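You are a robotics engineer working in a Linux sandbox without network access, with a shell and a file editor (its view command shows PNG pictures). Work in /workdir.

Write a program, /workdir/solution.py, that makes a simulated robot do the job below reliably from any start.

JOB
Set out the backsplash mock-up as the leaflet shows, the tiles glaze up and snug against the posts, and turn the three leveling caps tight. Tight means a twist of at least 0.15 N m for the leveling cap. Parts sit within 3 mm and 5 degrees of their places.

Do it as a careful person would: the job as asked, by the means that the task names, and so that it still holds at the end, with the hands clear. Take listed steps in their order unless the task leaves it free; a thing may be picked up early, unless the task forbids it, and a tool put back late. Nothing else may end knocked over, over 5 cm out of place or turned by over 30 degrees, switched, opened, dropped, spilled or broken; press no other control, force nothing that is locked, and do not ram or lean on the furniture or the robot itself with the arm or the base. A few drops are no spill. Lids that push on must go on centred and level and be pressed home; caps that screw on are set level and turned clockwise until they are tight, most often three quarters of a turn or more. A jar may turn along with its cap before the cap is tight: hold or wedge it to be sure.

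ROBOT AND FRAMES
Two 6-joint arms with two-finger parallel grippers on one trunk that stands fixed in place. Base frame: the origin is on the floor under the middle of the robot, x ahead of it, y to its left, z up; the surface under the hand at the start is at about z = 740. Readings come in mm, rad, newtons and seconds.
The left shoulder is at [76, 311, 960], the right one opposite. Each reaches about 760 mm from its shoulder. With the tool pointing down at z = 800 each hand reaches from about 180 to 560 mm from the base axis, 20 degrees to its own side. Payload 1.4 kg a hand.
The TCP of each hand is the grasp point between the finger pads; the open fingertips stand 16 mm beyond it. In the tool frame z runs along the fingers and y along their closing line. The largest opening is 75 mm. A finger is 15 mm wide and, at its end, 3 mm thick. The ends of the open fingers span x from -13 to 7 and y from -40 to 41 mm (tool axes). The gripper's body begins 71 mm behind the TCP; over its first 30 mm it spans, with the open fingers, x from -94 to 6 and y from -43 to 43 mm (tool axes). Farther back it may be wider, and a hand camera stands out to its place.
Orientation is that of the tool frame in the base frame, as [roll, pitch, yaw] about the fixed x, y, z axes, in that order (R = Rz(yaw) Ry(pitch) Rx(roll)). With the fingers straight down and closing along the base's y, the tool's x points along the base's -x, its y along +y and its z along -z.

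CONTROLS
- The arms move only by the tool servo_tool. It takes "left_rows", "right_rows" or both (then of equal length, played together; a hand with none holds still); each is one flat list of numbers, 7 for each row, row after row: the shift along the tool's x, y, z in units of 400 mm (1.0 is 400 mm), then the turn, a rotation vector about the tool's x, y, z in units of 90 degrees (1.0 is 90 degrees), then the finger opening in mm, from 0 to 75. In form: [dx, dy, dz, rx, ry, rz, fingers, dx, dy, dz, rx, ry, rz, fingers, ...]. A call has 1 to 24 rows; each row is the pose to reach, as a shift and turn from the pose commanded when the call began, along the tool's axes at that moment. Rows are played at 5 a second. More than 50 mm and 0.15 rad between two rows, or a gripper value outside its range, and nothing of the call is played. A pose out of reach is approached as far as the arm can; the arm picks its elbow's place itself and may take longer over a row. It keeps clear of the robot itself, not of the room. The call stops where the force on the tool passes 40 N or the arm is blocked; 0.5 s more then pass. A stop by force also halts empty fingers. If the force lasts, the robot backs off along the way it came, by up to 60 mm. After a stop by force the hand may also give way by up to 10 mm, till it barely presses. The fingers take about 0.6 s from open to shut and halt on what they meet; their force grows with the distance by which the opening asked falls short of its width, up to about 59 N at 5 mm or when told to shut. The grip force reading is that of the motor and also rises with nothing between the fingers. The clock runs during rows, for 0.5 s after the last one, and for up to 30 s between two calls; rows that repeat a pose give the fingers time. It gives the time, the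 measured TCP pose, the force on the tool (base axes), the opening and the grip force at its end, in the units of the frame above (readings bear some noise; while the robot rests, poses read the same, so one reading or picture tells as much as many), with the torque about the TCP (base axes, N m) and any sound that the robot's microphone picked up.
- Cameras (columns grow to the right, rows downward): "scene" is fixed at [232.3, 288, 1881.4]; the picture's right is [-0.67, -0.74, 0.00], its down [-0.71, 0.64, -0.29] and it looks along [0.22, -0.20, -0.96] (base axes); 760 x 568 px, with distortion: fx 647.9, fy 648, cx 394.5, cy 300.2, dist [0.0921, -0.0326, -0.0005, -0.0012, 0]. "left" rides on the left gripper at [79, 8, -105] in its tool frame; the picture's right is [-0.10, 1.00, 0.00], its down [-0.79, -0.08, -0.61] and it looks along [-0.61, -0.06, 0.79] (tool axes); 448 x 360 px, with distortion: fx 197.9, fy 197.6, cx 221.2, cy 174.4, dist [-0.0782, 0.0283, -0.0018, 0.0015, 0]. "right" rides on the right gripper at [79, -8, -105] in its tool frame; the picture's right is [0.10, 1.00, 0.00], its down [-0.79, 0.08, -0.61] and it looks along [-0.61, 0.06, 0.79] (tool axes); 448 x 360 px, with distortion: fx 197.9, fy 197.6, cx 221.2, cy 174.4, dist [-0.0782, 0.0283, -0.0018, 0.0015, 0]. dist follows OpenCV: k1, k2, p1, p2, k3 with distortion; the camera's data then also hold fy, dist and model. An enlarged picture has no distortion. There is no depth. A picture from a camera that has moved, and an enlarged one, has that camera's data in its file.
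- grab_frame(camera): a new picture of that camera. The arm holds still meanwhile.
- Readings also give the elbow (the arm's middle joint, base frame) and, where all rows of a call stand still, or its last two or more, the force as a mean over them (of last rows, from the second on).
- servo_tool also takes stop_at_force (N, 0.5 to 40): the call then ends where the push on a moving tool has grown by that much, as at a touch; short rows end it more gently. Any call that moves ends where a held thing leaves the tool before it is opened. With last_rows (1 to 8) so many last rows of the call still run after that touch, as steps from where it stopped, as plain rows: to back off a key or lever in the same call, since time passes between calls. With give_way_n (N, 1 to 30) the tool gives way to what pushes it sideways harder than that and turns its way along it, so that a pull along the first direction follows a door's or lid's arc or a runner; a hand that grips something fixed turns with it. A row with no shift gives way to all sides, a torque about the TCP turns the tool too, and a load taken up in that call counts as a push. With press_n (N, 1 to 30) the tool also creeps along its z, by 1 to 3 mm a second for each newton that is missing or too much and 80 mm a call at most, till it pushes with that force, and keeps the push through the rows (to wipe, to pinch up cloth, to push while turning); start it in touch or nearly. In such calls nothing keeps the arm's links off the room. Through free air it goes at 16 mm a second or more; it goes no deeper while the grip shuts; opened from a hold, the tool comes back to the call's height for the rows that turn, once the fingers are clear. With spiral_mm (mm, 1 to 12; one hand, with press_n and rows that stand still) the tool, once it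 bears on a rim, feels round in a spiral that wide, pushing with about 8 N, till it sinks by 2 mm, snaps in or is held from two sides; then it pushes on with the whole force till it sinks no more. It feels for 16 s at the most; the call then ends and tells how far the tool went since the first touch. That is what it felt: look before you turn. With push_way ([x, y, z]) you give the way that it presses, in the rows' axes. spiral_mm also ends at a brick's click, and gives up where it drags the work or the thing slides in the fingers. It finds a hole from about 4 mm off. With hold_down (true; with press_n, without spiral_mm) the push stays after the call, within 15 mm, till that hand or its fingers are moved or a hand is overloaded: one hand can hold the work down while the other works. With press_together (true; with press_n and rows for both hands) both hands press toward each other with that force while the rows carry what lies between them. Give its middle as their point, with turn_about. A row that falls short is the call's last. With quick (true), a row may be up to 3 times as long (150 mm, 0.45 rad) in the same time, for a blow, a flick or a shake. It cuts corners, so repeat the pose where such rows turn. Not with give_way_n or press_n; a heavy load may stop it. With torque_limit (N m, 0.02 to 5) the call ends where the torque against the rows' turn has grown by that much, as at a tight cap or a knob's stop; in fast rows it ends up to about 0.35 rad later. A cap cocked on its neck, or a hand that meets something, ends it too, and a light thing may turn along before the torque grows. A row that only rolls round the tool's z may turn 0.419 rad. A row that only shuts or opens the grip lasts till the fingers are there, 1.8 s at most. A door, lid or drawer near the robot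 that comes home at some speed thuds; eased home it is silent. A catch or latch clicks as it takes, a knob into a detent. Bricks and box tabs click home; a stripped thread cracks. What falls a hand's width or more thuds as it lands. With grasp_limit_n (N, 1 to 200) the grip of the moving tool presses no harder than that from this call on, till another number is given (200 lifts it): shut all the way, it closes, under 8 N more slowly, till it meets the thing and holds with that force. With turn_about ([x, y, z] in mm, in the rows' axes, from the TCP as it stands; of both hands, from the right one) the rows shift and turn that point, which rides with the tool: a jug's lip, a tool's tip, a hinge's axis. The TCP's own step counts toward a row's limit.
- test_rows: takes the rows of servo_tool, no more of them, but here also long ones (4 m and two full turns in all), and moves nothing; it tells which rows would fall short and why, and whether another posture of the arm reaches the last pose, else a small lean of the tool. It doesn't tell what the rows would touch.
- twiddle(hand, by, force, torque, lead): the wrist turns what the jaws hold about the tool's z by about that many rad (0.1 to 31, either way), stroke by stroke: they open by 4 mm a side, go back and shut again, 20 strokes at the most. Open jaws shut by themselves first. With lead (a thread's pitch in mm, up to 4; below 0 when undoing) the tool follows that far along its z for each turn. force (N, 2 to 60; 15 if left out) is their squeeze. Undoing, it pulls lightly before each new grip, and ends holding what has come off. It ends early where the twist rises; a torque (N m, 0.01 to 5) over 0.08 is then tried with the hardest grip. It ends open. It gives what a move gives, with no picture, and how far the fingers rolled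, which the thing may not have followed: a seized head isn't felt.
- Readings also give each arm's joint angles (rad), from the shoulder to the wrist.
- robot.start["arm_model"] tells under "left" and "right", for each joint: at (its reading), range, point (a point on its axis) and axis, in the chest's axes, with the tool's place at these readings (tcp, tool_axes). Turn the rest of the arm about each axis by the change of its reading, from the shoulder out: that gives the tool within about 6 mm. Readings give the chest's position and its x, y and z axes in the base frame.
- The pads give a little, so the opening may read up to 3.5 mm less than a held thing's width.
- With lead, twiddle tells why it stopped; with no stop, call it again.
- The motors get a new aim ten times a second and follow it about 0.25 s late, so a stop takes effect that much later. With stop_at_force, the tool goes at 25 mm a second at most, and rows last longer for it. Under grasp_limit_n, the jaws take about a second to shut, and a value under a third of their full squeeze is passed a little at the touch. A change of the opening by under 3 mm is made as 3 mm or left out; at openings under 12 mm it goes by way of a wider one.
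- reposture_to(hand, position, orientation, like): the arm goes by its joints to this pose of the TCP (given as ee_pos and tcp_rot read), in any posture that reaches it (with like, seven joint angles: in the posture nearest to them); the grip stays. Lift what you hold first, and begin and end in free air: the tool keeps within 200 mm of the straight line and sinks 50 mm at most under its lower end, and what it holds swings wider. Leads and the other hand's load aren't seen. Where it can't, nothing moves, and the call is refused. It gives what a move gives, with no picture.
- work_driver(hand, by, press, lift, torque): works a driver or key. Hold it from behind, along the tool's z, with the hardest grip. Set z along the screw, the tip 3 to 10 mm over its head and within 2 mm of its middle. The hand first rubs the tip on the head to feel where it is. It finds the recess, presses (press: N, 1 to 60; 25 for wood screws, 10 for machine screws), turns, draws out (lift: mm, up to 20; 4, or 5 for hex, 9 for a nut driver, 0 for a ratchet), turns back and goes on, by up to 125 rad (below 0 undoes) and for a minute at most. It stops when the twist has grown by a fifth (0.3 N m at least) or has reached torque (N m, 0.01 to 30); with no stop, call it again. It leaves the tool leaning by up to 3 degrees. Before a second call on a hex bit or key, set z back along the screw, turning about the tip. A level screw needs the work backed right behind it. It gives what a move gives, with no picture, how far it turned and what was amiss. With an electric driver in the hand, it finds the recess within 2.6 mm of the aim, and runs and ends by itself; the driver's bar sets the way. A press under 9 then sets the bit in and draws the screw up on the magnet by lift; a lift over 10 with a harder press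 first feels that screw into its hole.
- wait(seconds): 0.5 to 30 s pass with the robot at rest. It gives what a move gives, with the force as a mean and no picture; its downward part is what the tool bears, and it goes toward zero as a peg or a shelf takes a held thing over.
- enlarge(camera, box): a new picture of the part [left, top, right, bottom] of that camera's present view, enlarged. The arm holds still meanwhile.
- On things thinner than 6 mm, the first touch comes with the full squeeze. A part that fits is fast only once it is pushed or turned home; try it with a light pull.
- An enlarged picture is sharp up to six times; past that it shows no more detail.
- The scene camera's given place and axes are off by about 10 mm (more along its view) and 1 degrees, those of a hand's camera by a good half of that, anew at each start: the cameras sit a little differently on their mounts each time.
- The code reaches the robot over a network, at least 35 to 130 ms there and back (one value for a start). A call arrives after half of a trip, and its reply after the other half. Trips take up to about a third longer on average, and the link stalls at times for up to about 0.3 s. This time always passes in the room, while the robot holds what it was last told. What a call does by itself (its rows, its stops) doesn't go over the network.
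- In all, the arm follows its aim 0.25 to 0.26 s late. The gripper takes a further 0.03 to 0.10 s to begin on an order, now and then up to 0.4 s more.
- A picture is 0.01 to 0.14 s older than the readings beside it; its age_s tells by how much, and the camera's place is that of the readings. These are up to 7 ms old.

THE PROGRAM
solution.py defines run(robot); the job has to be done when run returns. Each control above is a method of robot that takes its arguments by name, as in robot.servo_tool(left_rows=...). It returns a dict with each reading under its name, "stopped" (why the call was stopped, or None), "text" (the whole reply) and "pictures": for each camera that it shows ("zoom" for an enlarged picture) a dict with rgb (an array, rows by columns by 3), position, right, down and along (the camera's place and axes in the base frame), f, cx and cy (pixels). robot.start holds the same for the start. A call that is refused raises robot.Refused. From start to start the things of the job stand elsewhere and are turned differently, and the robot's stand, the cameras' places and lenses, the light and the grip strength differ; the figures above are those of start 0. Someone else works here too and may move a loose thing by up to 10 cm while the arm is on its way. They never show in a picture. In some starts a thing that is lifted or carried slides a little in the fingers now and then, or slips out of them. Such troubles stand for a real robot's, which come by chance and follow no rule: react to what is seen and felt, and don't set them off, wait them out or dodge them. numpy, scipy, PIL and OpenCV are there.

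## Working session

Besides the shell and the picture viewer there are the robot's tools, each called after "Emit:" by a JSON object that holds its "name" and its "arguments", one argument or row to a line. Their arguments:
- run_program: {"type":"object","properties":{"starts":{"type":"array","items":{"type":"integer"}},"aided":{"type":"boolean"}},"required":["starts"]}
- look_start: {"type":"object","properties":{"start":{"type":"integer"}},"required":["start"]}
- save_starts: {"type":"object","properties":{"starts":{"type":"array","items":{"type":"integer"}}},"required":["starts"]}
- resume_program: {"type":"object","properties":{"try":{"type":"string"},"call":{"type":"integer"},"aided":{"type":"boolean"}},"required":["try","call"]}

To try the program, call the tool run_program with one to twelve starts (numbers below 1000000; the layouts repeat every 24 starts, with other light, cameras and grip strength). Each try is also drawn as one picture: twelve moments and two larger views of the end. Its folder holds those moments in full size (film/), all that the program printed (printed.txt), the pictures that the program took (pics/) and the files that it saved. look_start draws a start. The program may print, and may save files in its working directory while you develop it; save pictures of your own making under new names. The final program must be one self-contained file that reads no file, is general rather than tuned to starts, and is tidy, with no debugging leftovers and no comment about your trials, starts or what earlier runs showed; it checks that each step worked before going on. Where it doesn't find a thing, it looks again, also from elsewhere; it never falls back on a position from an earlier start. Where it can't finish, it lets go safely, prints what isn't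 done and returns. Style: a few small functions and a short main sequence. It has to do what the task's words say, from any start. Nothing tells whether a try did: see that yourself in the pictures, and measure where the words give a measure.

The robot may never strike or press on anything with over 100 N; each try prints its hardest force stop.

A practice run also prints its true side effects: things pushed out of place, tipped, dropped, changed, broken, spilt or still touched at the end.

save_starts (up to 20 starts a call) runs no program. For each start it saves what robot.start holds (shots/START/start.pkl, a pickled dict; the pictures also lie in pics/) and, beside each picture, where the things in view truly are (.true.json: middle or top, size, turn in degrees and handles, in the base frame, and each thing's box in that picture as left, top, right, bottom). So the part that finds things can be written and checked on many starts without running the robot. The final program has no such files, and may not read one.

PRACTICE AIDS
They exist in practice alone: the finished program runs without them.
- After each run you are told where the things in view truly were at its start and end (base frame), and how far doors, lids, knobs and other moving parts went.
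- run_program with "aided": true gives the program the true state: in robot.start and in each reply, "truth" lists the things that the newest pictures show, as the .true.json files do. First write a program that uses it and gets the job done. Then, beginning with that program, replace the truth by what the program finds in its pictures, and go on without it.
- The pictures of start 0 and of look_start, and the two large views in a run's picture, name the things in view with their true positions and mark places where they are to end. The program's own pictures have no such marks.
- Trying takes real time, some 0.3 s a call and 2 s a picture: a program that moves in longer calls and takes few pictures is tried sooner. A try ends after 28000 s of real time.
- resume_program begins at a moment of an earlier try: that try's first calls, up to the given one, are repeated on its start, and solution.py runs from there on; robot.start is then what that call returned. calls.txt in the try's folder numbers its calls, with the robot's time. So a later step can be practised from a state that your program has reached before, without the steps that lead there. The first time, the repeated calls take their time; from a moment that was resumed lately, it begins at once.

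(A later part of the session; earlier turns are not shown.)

```bash
cd /workdir/dev; ls -la . src; wc -l src/*; cat src/10_geo.py src/20_shapes.py src/30_arm.py
```

```text
.:
total 5504
drwxr-xr-x 3 agent agent    4096 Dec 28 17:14 .
drwxr-xr-x 8 agent agent    4096 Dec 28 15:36 ..
-rw-r--r-- 1 agent agent     590 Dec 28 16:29 build.py
-rw-r--r-- 1 agent agent    4370 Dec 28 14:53 cal009.pkl
-rw-r--r-- 1 agent agent 2687533 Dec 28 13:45 cal_006_start0.pkl
-rw-r--r-- 1 agent agent 2683735 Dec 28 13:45 cal_006_start25.pkl
-rw-r--r-- 1 agent agent    4575 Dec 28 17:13 dbg.py
-rw-r--r-- 1 agent agent    1341 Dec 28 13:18 e1.py
-rw-r--r-- 1 agent agent     570 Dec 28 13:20 e2.py
-rw-r--r-- 1 agent agent    1792 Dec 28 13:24 e3.py
-rw-r--r-- 1 agent agent    1232 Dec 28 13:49 e4.py
-rw-r--r-- 1 agent agent    1280 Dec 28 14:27 e5.py
-rw-r--r-- 1 agent agent    5182 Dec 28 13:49 kin0.py
-rw-r--r-- 1 agent agent    2096 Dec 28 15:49 lib.py
-rw-r--r-- 1 agent agent     370 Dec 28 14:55 log.py
-rw-r--r-- 1 agent agent    2852 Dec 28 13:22 m1.py
-rw-r--r-- 1 agent agent     998 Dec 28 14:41 m10.py
-rw-r--r-- 1 agent agent    1318 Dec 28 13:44 m2.py
-rw-r--r-- 1 agent agent    3353 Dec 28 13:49 m3.py
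-rw-r--r-- 1 agent agent     641 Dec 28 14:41 m4.py
-rw-r--r-- 1 agent agent    1044 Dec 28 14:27 m5.py
-rw-r--r-- 1 agent agent     434 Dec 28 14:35 m6.py
-rw-r--r-- 1 agent agent    1281 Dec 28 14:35 m7.py
-rw-r--r-- 1 agent agent    1494 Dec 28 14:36 m8.py
-rw-r--r-- 1 agent agent     492 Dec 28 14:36 m9.py
-rw-r--r-- 1 agent agent     554 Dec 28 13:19 mont.py
-rw-r--r-- 1 agent agent     478 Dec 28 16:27 notes.py
-rw-r--r-- 1 agent agent    1070 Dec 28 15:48 ov.py
-rw-r--r-- 1 agent agent    2207 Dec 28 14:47 p1.py
-rw-r--r-- 1 agent agent    1316 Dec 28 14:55 p2.py
-rw-r--r-- 1 agent agent     998 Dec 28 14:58 p3.py
-rw-r--r-- 1 agent agent    1166 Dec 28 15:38 p4.py
-rw-r--r-- 1 agent agent     606 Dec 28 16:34 p5.py
-rw-r--r-- 1 agent agent     875 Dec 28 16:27 p6.py
-rw-r--r-- 1 agent agent    1433 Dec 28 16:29 p7.py
drwxr-xr-x 2 agent agent    4096 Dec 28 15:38 src
-rw-r--r-- 1 agent agent     458 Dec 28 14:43 t1.py
-rw-r--r-- 1 agent agent    2214 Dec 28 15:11 t10.py
-rw-r--r-- 1 agent agent     149 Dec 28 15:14 t11.py
-rw-r--r-- 1 agent agent    1370 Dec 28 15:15 t12.py
-rw-r--r-- 1 agent agent     954 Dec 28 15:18 t13.py
-rw-r--r-- 1 agent agent    1101 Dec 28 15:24 t14.py
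-rw-r--r-- 1 agent agent     835 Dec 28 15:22 t15.py
-rw-r--r-- 1 agent agent    1913 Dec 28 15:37 t16.py
-rw-r--r-- 1 agent agent     221 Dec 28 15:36 t17.py
-rw-r--r-- 1 agent agent    1117 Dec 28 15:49 t18.py
-rw-r--r-- 1 agent agent    1530 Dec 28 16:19 t19.py
-rw-r--r-- 1 agent agent    1072 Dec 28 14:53 t2.py
-rw-r--r-- 1 agent agent    1357 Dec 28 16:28 t20.py
-rw-r--r-- 1 agent agent     760 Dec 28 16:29 t21.py
-rw-r--r-- 1 agent agent     931 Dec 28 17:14 t22.py
-rw-r--r-- 1 agent agent     646 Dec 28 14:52 t3.py
-rw-r--r-- 1 agent agent     538 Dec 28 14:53 t4.py
-rw-r--r-- 1 agent agent     520 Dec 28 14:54 t5.py
-rw-r--r-- 1 agent agent     486 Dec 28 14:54 t6.py
-rw-r--r-- 1 agent agent    1186 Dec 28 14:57 t7.py
-rw-r--r-- 1 agent agent     562 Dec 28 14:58 t8.py
-rw-r--r-- 1 agent agent     588 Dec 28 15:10 t9.py
-rw-r--r-- 1 agent agent    1079 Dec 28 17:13 traj.py
-rw-r--r-- 1 agent agent     833 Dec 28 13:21 util.py
-rw-r--r-- 1 agent agent    3295 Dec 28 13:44 v0.py

src:
total 88
drwxr-xr-x 2 agent agent  4096 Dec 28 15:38 .
drwxr-xr-x 3 agent agent  4096 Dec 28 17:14 ..
-rw-r--r-- 1 agent agent  2599 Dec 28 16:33 10_geo.py
-rw-r--r-- 1 agent agent  6482 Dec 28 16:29 20_shapes.py
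-rw-r--r-- 1 agent agent  8535 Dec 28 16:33 30_arm.py
-rw-r--r-- 1 agent agent  9455 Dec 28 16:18 40_vision.py
-rw-r--r-- 1 agent agent  4366 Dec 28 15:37 42_map.py
-rw-r--r-- 1 agent agent  2134 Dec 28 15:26 44_calib.py
-rw-r--r-- 1 agent agent 10358 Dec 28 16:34 50_bench.py
-rw-r--r-- 1 agent agent 11307 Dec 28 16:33 60_plan.py
-rw-r--r-- 1 agent agent  6121 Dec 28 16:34 70_skills.py
   81 src/10_geo.py
  131 src/20_shapes.py
  173 src/30_arm.py
  190 src/40_vision.py
   72 src/42_map.py
   36 src/44_calib.py
  194 src/50_bench.py
  201 src/60_plan.py
  142 src/70_skills.py
 1220 total
"""Sets out the backsplash mock-up: two rows of tiles, spacers, edge trim and three leveling caps.

Lengths are in mm, poses are 4x4 matrices.  The hand cameras find the parts by colour and measure
them by fitting their edges.  Every such fit also refines a model of each arm's errors, so that
moves can be planned in the true frame of the table.
"""
from collections import namedtuple

import cv2
import numpy as np
from numpy.linalg import inv, norm
from scipy.ndimage import gaussian_filter1d, maximum_filter1d, minimum_filter
from scipy.spatial import ConvexHull
from scipy.spatial.transform import Rotation

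DEG = np.pi / 180
X, Y, Z = 0, 1, 2
UP = np.array([0.0, 0.0, 1.0])


class Trouble(Exception):
    """A step did not work out."""


# ---------------------------------------------------------------- poses (all work on stacks)

def shift(x=0.0, y=0.0, z=0.0):
    place = np.stack(np.broadcast_arrays(x, y, z), -1)
    pose = np.tile(np.eye(4), place.shape[:-1] + (1, 1))
    pose[..., :3, 3] = place
    return pose


def turn(axis, angle):
    i, j = (axis + 1) % 3, (axis + 2) % 3
    pose = np.tile(np.eye(4), np.shape(angle) + (1, 1))
    pose[..., i, i] = pose[..., j, j] = np.cos(angle)
    pose[..., j, i], pose[..., i, j] = np.sin(angle), -np.sin(angle)
    return pose


def to_pose(step):
    """The pose of a shift and a rotation vector."""
    step = np.array(step, float)
    pose = shift(step[..., 0], step[..., 1], step[..., 2])
    pose[..., :3, :3] = Rotation.from_rotvec(step[..., 3:].reshape(-1, 3)).as_matrix().reshape(pose[..., :3, :3].shape)
    return pose


def to_step(pose):
    spin = Rotation.from_matrix(pose[..., :3, :3].reshape(-1, 3, 3)).as_rotvec()
    return np.concatenate([pose[..., :3, 3], spin.reshape(pose.shape[:-2] + (3,))], -1)


def carry(pose, points):
    """Points given in the frame `pose`, in the outer frame."""
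    return np.asarray(points, float) @ np.swapaxes(pose[..., :3, :3], -1, -2) + pose[..., None, :3, 3]


def yaw_of(pose):
    return np.arctan2(pose[..., 1, 0], pose[..., 0, 0])


def flat(pose, z):
    """The level pose at height z that is nearest to `pose`."""
    return shift(pose[..., 0, 3], pose[..., 1, 3], z) @ turn(Z, yaw_of(pose))


def straight(start, end):
    """Poses along the straight way from start to end."""
    step = to_step(inv(start) @ end)
    count = int(norm(step[:3]) / 10 + norm(step[3:]) / 0.1) + 2
    return start @ to_pose(np.arange(1, count + 1)[:, None] / count * step)


def grid(*axes):
    return [values.ravel() for values in np.meshgrid(*axes, indexing='ij')]


DOWN = turn(Y, np.pi)


# ---------------------------------------------------------------- shapes

class Solid:
    """A convex body with its faces and edges."""

    def __init__(self, corners):
        self.corners = np.array(corners, float)
        hull = ConvexHull(self.corners)
        self.faces = np.unique(hull.equations.round(6), axis=0)
        edges = []
        for i, (triangle, neighbours) in enumerate(zip(hull.simplices, hull.neighbors)):
            for k, j in enumerate(neighbours):
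                normals = hull.equations[[i, j], :3]
                if i < j and normals[0] @ normals[1] < 0.9999:
                    edges.append(np.vstack([self.corners[np.delete(triangle, k)], normals]))
        self.edges = np.array(edges)

    def depth(self, points):
        """How far inside the points lie; negative outside."""
        return -(points @ self.faces[:, :3].T + self.faces[:, 3]).max(-1)

    def hides(self, points, eye, margin):
        """Whether the solid, grown by the margin, is in the way from each point to the eye."""
        start = points @ self.faces[:, :3].T + self.faces[:, 3] - margin
        rate = (eye - points) @ self.faces[:, :3].T + 1e-9
        cross = -start / rate
        return np.where(rate < 0, cross, 0).max(1).clip(0) < np.where(rate > 0, cross, 1).min(1)


def box(x, y, z):
    return Solid(np.transpose(grid(x, y, z)))


def lathe(rings, x=0.0, y=0.0, sides=16):
    """A round body from (radius, height) pairs."""
    angles = np.arange(sides) * 2 * np.pi / sides
    return Solid([(x + r * np.cos(a), y + r * np.sin(a), z) for r, z in rings for a in angles])


TABLE, BOARD_TOP, TILE_THICK = 740.0, 764.0, 10.0
POSTS, PINS, PIN_Y = (-104.0, 0.0, 104.0), (-165.0, 165.0), -60.0
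POST_HEIGHT, PIN_HEIGHT = 34.0, 10.0

# The board's origin is the middle of its top; that of a part is the middle of its underside.
SHAPES = {
    'board': [box((-185, 185), (-80, 80), (-24, 0))]
    + [box((x - 11, x + 11), (-1.8, 1.8), (0, 9)) for x in POSTS]
    + [box((x - 1.8, x + 1.8), (1.8, 12), (0, 9)) for x in POSTS]
    + [lathe([(3.8, 12), (3.8, 32), (2.5, POST_HEIGHT)], x, sides=12) for x in POSTS]
    + [lathe([(3, 0), (3, 8.5), (1.8, PIN_HEIGHT)], x, PIN_Y, sides=12) for x in PINS],
    'teal tile': [box((-50, 50), (-25, 25), (0, TILE_THICK))],
    'cream tile': [box((-50, 50), (-25, 25), (0, TILE_THICK))],
    'half tile': [box((-24, 24), (-25, 25), (0, TILE_THICK))],
    'trim': [box((-174, 174), (-7, 7), (0, 11))],
    'spacer': [box((-8.7, 8.7), (-1.3, 1.3), (0, 8.3)), box((-9.8, 9.8), (-9.8, 9.8), (8.3, 10.5)),
               box((-8.2, 8.2), (-5.6, 5.6), (10.5, 24.6))],
    'cap': [lathe([(18.2, 0), (18.2, 2.8), (13.5, 11)], sides=24), lathe([(12.9, 11), (12.9, 32.5), (11.7, 35)], sides=24)],
    'block': [box((-50, 50), (-23, 23), (0, 20)), box((-12, 12), (-45, 45), (0, 7))],
}
PRINTED_LINES = np.array([[(-172, 0, 0), (172, 0, 0)], [(-172, 52, 0), (172, 52, 0)],
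                          [(-154, -46, 0), (-154, 66, 0)], [(154, -46, 0), (154, 66, 0)]], float)

# A finger's cross-sections: tool z, tool x of the back edge, thickness.  Its front edge is at x = 7.
FINGER = np.array([(16, -5, 2.5), (-11, -33, 7.0), (-40, -64, 16.0), (-58, -105, 23.0), (-70, -105, 23.0)])
FRONT, TIP = 7.0, 16.0
FINGER_EDGES = np.array([(x, y, z) for z, back, thick in np.linspace(FINGER[0], FINGER[1], 28)
                         for x in (back, FRONT) for y in (-thick, thick)])
HAND_BODY = [box((-96, 7), (-48, 48), (-92, -66)), box((-95, -15), (-30, 30), (-150, -92))]
CAMERA_BODY = box((70, 103), (-22, 22), (-138, -105))
HAND_CORNERS = np.vstack([solid.corners for solid in HAND_BODY + [CAMERA_BODY]])


def finger_solids(opening):
    return [Solid([(x, side * (opening / 2 + y), z) for z, back, thick in FINGER[i:i + 2]
                   for x in (back, FRONT) for y in (0, thick)])
            for side in (-1, 1) for i in range(len(FINGER) - 1)]


def hand_points(opening):
    """Points on the outside of the hand, in the tool frame."""
    points = [solid.corners + 4 * np.sign(solid.corners - solid.corners.mean(0)) for solid in HAND_BODY + [CAMERA_BODY]]
    points += [(corners[:, None] + corners[None]).reshape(-1, 3) / 2 for corners in points]
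    for z in (16, 12, 7, 1, -6, -14, -24, -34, -46, -58):
        back, thick = (np.interp(-z, -FINGER[:, 0], column) for column in FINGER[:, 1:].T)
        across = np.linspace(back, FRONT, int((FRONT - back) / (6 if z > -20 else 14)) + 2)
        sides = np.outer((-1, 1), opening / 2 + np.array([0, thick])).ravel()
        points.append(np.transpose(grid(across, sides, [z])))
    return np.unique(np.vstack(points), axis=0)


class Thing:
    """A thing on the table, where it was last seen."""

    def __init__(self, kind, pose, solids=None):
        self.kind, self.pose, self.solids = kind, pose, solids or SHAPES[kind]
        self.corners = np.vstack([solid.corners for solid in self.solids])
        self.slot, self.measured = None, False

    @property
    def place(self):
        return self.pose[:3, 3]

    @property
    def points(self):
        """Its corners, and more points along its length."""
        shares = np.linspace(-1, 1, int(self.corners[:, 0].max() / 10) + 1)[1:-1]
        return np.vstack([self.corners] + [self.corners * (share, 1, 1) for share in shares])


class Relief:
    """The height of the table and of the things on it, millimetre by millimetre."""

    ORIGIN, SIZE = np.array([100, -800]), np.array([800, 1600])

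    def __init__(self, things):
        heights = np.full(self.SIZE[::-1], TABLE, np.float32)
        for corners in sorted((carry(thing.pose, solid.corners) for thing in things for solid in thing.solids),
                              key=lambda corners: corners[:, 2].max()):
            hull = cv2.convexHull(np.int32((corners[:, :2] - self.ORIGIN).round()))
            cv2.fillConvexPoly(heights, hull, float(corners[:, 2].max()))
        self.grown = {0: heights}

    def clearance(self, points, margin):
        """How far each set of points lies above all that is within the margin of it, sideways."""
        if margin not in self.grown:
            shape = cv2.MORPH_ELLIPSE if margin < 12 else cv2.MORPH_RECT
            self.grown[margin] = cv2.dilate(self.grown[0], cv2.getStructuringElement(shape, (2 * margin + 1,) * 2))
        cells = np.clip(points[..., :2] - self.ORIGIN + 0.5, 0, self.SIZE - 1).astype(int)
        return (points[..., 2] - self.grown[margin][cells[..., 1], cells[..., 0]]).min(-1)


# ---------------------------------------------------------------- the arms

LINKS = [shift(), shift(x=20), shift(z=264), shift(245, 0, 60), shift(x=74), shift()]
AXES = (Z, Y, Y, Y, Z, X)
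FLANGE = shift(166.2, 0, -44) @ turn(Y, 90 * DEG)
LOWEST = np.array([-2.4, -0.5, -1.15, -1.49, -1.49, -2.01])
HIGHEST = np.array([2.4, 1.9, 1.35, 1.49, 1.49, 2.01])
STIFF_ELBOW = -0.7
FRICTION = np.array([0.27, 0.85, 0.58, 0.47, 0.48, 0.48]) * DEG
STIFFNESS = np.array([80, 80, 80, 10, 10, 10])
MASSES = [(1, 1.0, (0, 0, 132)), (2, 1.0, (122, 0, 30)), (3, 0.5, (74, 0, 0)), (5, 1.0, (56, 0, -4))]

# An arm's errors: joint offsets, sag per N m, backlash, the stand's pose and the camera's mount.
OFFSET, SAG, BACKLASH, STAND, MOUNT = (slice(i, i + 6) for i in range(0, 30, 6))
USUAL_ERRORS = np.concatenate([np.zeros(6), np.array([0, 0.05, 0.1, 0.5, 0.5, 0.3]) * DEG,
                               np.array([0.16, 0.03, 0, 0, 0.1, 0.055]) * DEG, np.zeros(12)])
ERROR_SPREAD = np.concatenate([np.array([2, 1, 1, 3, 2, 3]) * DEG, np.array([1e-3, 0.1, 0.15, 0.4, 0.4, 0.3]) * DEG,
                               np.array([0.06, 0.03, 0.03, 0.04, 0.06, 0.05]) * DEG,
                               [3, 3, 3, DEG, DEG, 0.01 * DEG], [7, 7, 7, 0.7 * DEG, 0.7 * DEG, 0.7 * DEG]])


def link_poses(q):
    poses = [np.eye(4)]
    for i, (link, axis) in enumerate(zip(LINKS, AXES)):
        poses.append(poses[-1] @ link @ turn(axis, q[..., i]))
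    return poses[1:]


def gravity_torques(q):
    links = link_poses(q)
    torques = np.zeros(q.shape)
    for link, mass, centre in MASSES:
        for i in range(link + 1):
            lever = carry(links[link], [centre])[..., 0, :] - links[i][..., :3, 3]
            torques[..., i] += (np.cross(lever, (0, 0, -9.81e-3 * mass)) * links[i][..., :3, AXES[i]]).sum(-1)
    return torques


def pushing_torques(q, force):
    """The joint torques with which the fingertips exert a force."""
    links = link_poses(q)
    tip = (links[-1] @ FLANGE @ shift(z=12))[..., :3, 3]
    return np.stack([(np.cross((tip - link[..., :3, 3]) / 1000, force) * link[..., :3, axis]).sum(-1)
                     for link, axis in zip(links, AXES)], -1)


def count_rows(path):
    """How many rows the steps between joint positions take at full pace."""
    poses = link_poses(path)[-1] @ FLANGE
    steps = to_step(inv(poses[:-1]) @ poses[1:])
    return np.maximum(norm(steps[:, :3], axis=1) / 30, norm(steps[:, 3:], axis=1) / 0.095)


def joints_for(pose):
    """Inverse kinematics in the arm's own frame; a pose out of reach gives a straight elbow."""
    wrist = pose @ inv(FLANGE)
    swing = np.arctan2(wrist[..., 1, 3], wrist[..., 0, 3])
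    wrist = turn(Z, -swing) @ wrist
    pitch = np.arctan2(-wrist[..., 2, 0], wrist[..., 0, 0])
    out, up = wrist[..., 0, 3] - 20 - 74 * np.cos(pitch), wrist[..., 2, 3] + 74 * np.sin(pitch)
    upper, fore = 264, np.hypot(245, 60)
    bend = np.arccos(np.clip((out ** 2 + up ** 2 - upper ** 2 - fore ** 2) / (2 * upper * fore), -1, 1))
    shoulder = np.arctan2(out, up) - np.arctan2(fore * np.sin(bend), upper + fore * np.cos(bend))
    elbow = bend - np.arctan2(245, 60)
    return np.stack([swing, shoulder, elbow, pitch - shoulder - elbow, np.arcsin(wrist[..., 1, 0].clip(-1, 1)),
                     np.arctan2(-wrist[..., 1, 2], wrist[..., 1, 1])], -1)


def slack(q):
    """How far the joints are from their limits."""
    return np.minimum(q - LOWEST, HIGHEST - q).min(-1)


def body_gap(tools):
    """How far the hand stays from the robot's own stand."""
    points = carry(tools, HAND_CORNERS)
    return np.max([points[..., 0] - 175, np.abs(points[..., 1]) - 540, points[..., 2] - 1020], 0).min(-1)


class Arm:
    """One arm: its readings, the model of its errors, and its moves."""

    def __init__(self, robot, side):
        self.robot, self.side = robot, side
        self.outward = 1 if side == 'left' else -1
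        self.base = shift(60, 300 * self.outward, 960)
        self.lens = turn(Z, 5.6 * DEG * self.outward) @ shift(79.6, 0, -105) @ turn(Z, 90 * DEG) @ turn(X, -37.75 * DEG)
        self.parked = np.array([0.9 * self.outward, -0.2, 0.23, 1.3, 0, 0])
        self.errors = USUAL_ERRORS.copy()
        self.sense = np.zeros(6)
        self.opening = 75.0
        self.held = self.grasp = None
        self.read(robot.start)
        self.aim = self.q

    def read(self, reply):
        pose = shift(*reply[self.side + '_ee_pos'])
        pose[:3, :3] = Rotation.from_euler('xyz', reply[self.side + '_tcp_rot']).as_matrix()
        self.q = joints_for(inv(self.base) @ pose)
        self.width = reply[self.side + '_width']
        self.reply = reply

    def true_pose(self, q, sense=0.0, errors=None):
        """Where the tool really is when the joints read q and last moved in the given sense."""
        errors = self.errors if errors is None else errors
        bent = q + errors[..., OFFSET] + errors[..., SAG] * gravity_torques(q) - errors[..., BACKLASH] * sense
        return self.base @ to_pose(errors[..., STAND]) @ link_poses(bent)[-1] @ FLANGE

    @property
    def pose(self):
        return self.true_pose(self.q, self.sense)

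    @property
    def camera(self):
        """The camera's true pose in the tool frame."""
        return self.lens @ to_pose(self.errors[MOUNT])

    def joints(self, pose):
        """The readings, backlash aside, at which the tool is truly at `pose`."""
        bent = joints_for(inv(self.base @ to_pose(self.errors[STAND])) @ pose)
        return bent - self.errors[OFFSET] - self.errors[SAG] * gravity_torques(bent)

    def play(self, aims, opening=None, **options):
        """Sends joint aims as rows; tells whether they were played to the end."""
        self.opening = self.opening if opening is None else opening
        aims = np.clip(aims, LOWEST - 0.03, HIGHEST + 0.03)
        for first in range(0, len(aims), 24):
            poses = link_poses(np.vstack([self.aim, aims[first:first + 24]]))[-1] @ FLANGE
            steps = to_step(inv(poses[0]) @ poses[1:]) / np.repeat([400, np.pi / 2], 3)
            rows = np.column_stack([steps, np.full(len(steps), self.opening)])
            self.read(self.robot.servo_tool(**{self.side + '_rows': rows.ravel().tolist()}, **options))
            self.aim = aims[first:first + 24][-1]
            if self.reply['stopped'] or 'out of reach' in self.reply['text']:
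                self.aim = self.q
                return False
        return True

    def follow(self, path, opening=None, pace=1.0, force=(0, 0, 0), relax=True, **options):
        """Moves through joint positions, leading each joint by its friction, its backlash and the force to exert."""
        backlash = self.errors[BACKLASH]
        path = np.vstack([self.q - backlash * self.sense, path])
        rows = count_rows(path) / pace * (1 + 8 * np.maximum(STIFF_ELBOW - path[1:, 2], 0) * min(pace, 1))
        time = np.append(0, np.cumsum(rows + 1e-9))
        ticks = np.linspace(0, time[-1], int(time[-1]) + 2)
        path = np.column_stack([np.interp(ticks, time, joint) for joint in path.T])
        aims, heading = [], 0
        for step, q in zip(np.diff(path, axis=0) / (0.08 * DEG), path[1:]):
            self.sense, heading = np.clip(self.sense + step, -1, 1), np.clip(heading + step, -1, 1)
            aims.append(q + backlash * self.sense + FRICTION * heading + pushing_torques(q, force) / STIFFNESS)
        run_up = np.linspace(self.aim, aims[0], int(count_rows(np.array([self.aim, aims[0]]))[0] / max(pace * 1.3, 0.45)) + 2)
        aims = [*run_up[1:-1], *aims, aims[-1], aims[-1]] + [aims[-1] - FRICTION * heading] * relax
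        done = self.play(np.array(aims), opening, **options)
        if path[:, 2].min() < STIFF_ELBOW - 0.15:
            self.read(self.robot.wait(seconds=1.2))
        return done

    def glide(self, *poses, pace=0.3, **options):
        """Moves the tool along straight lines through the poses."""
        starts = (self.pose,) + poses
        return self.follow(np.vstack([self.joints(straight(*ends)) for ends in zip(starts, poses)]), pace=pace, **options)

    def settle_at(self, pose, within=0.8, tries=4):
        """Glides to a pose in free air, and again until the readings agree."""
        for _ in range(tries):
            self.glide(pose)
            self.aim = self.aim + np.clip(0.3 * (self.q - self.aim), -0.1 * DEG, 0.1 * DEG)
            if norm(self.pose[:3, 3] - pose[:3, 3]) < within:
                break

    def grip(self, opening, **options):
        self.play(self.aim[None], opening, **options)
```

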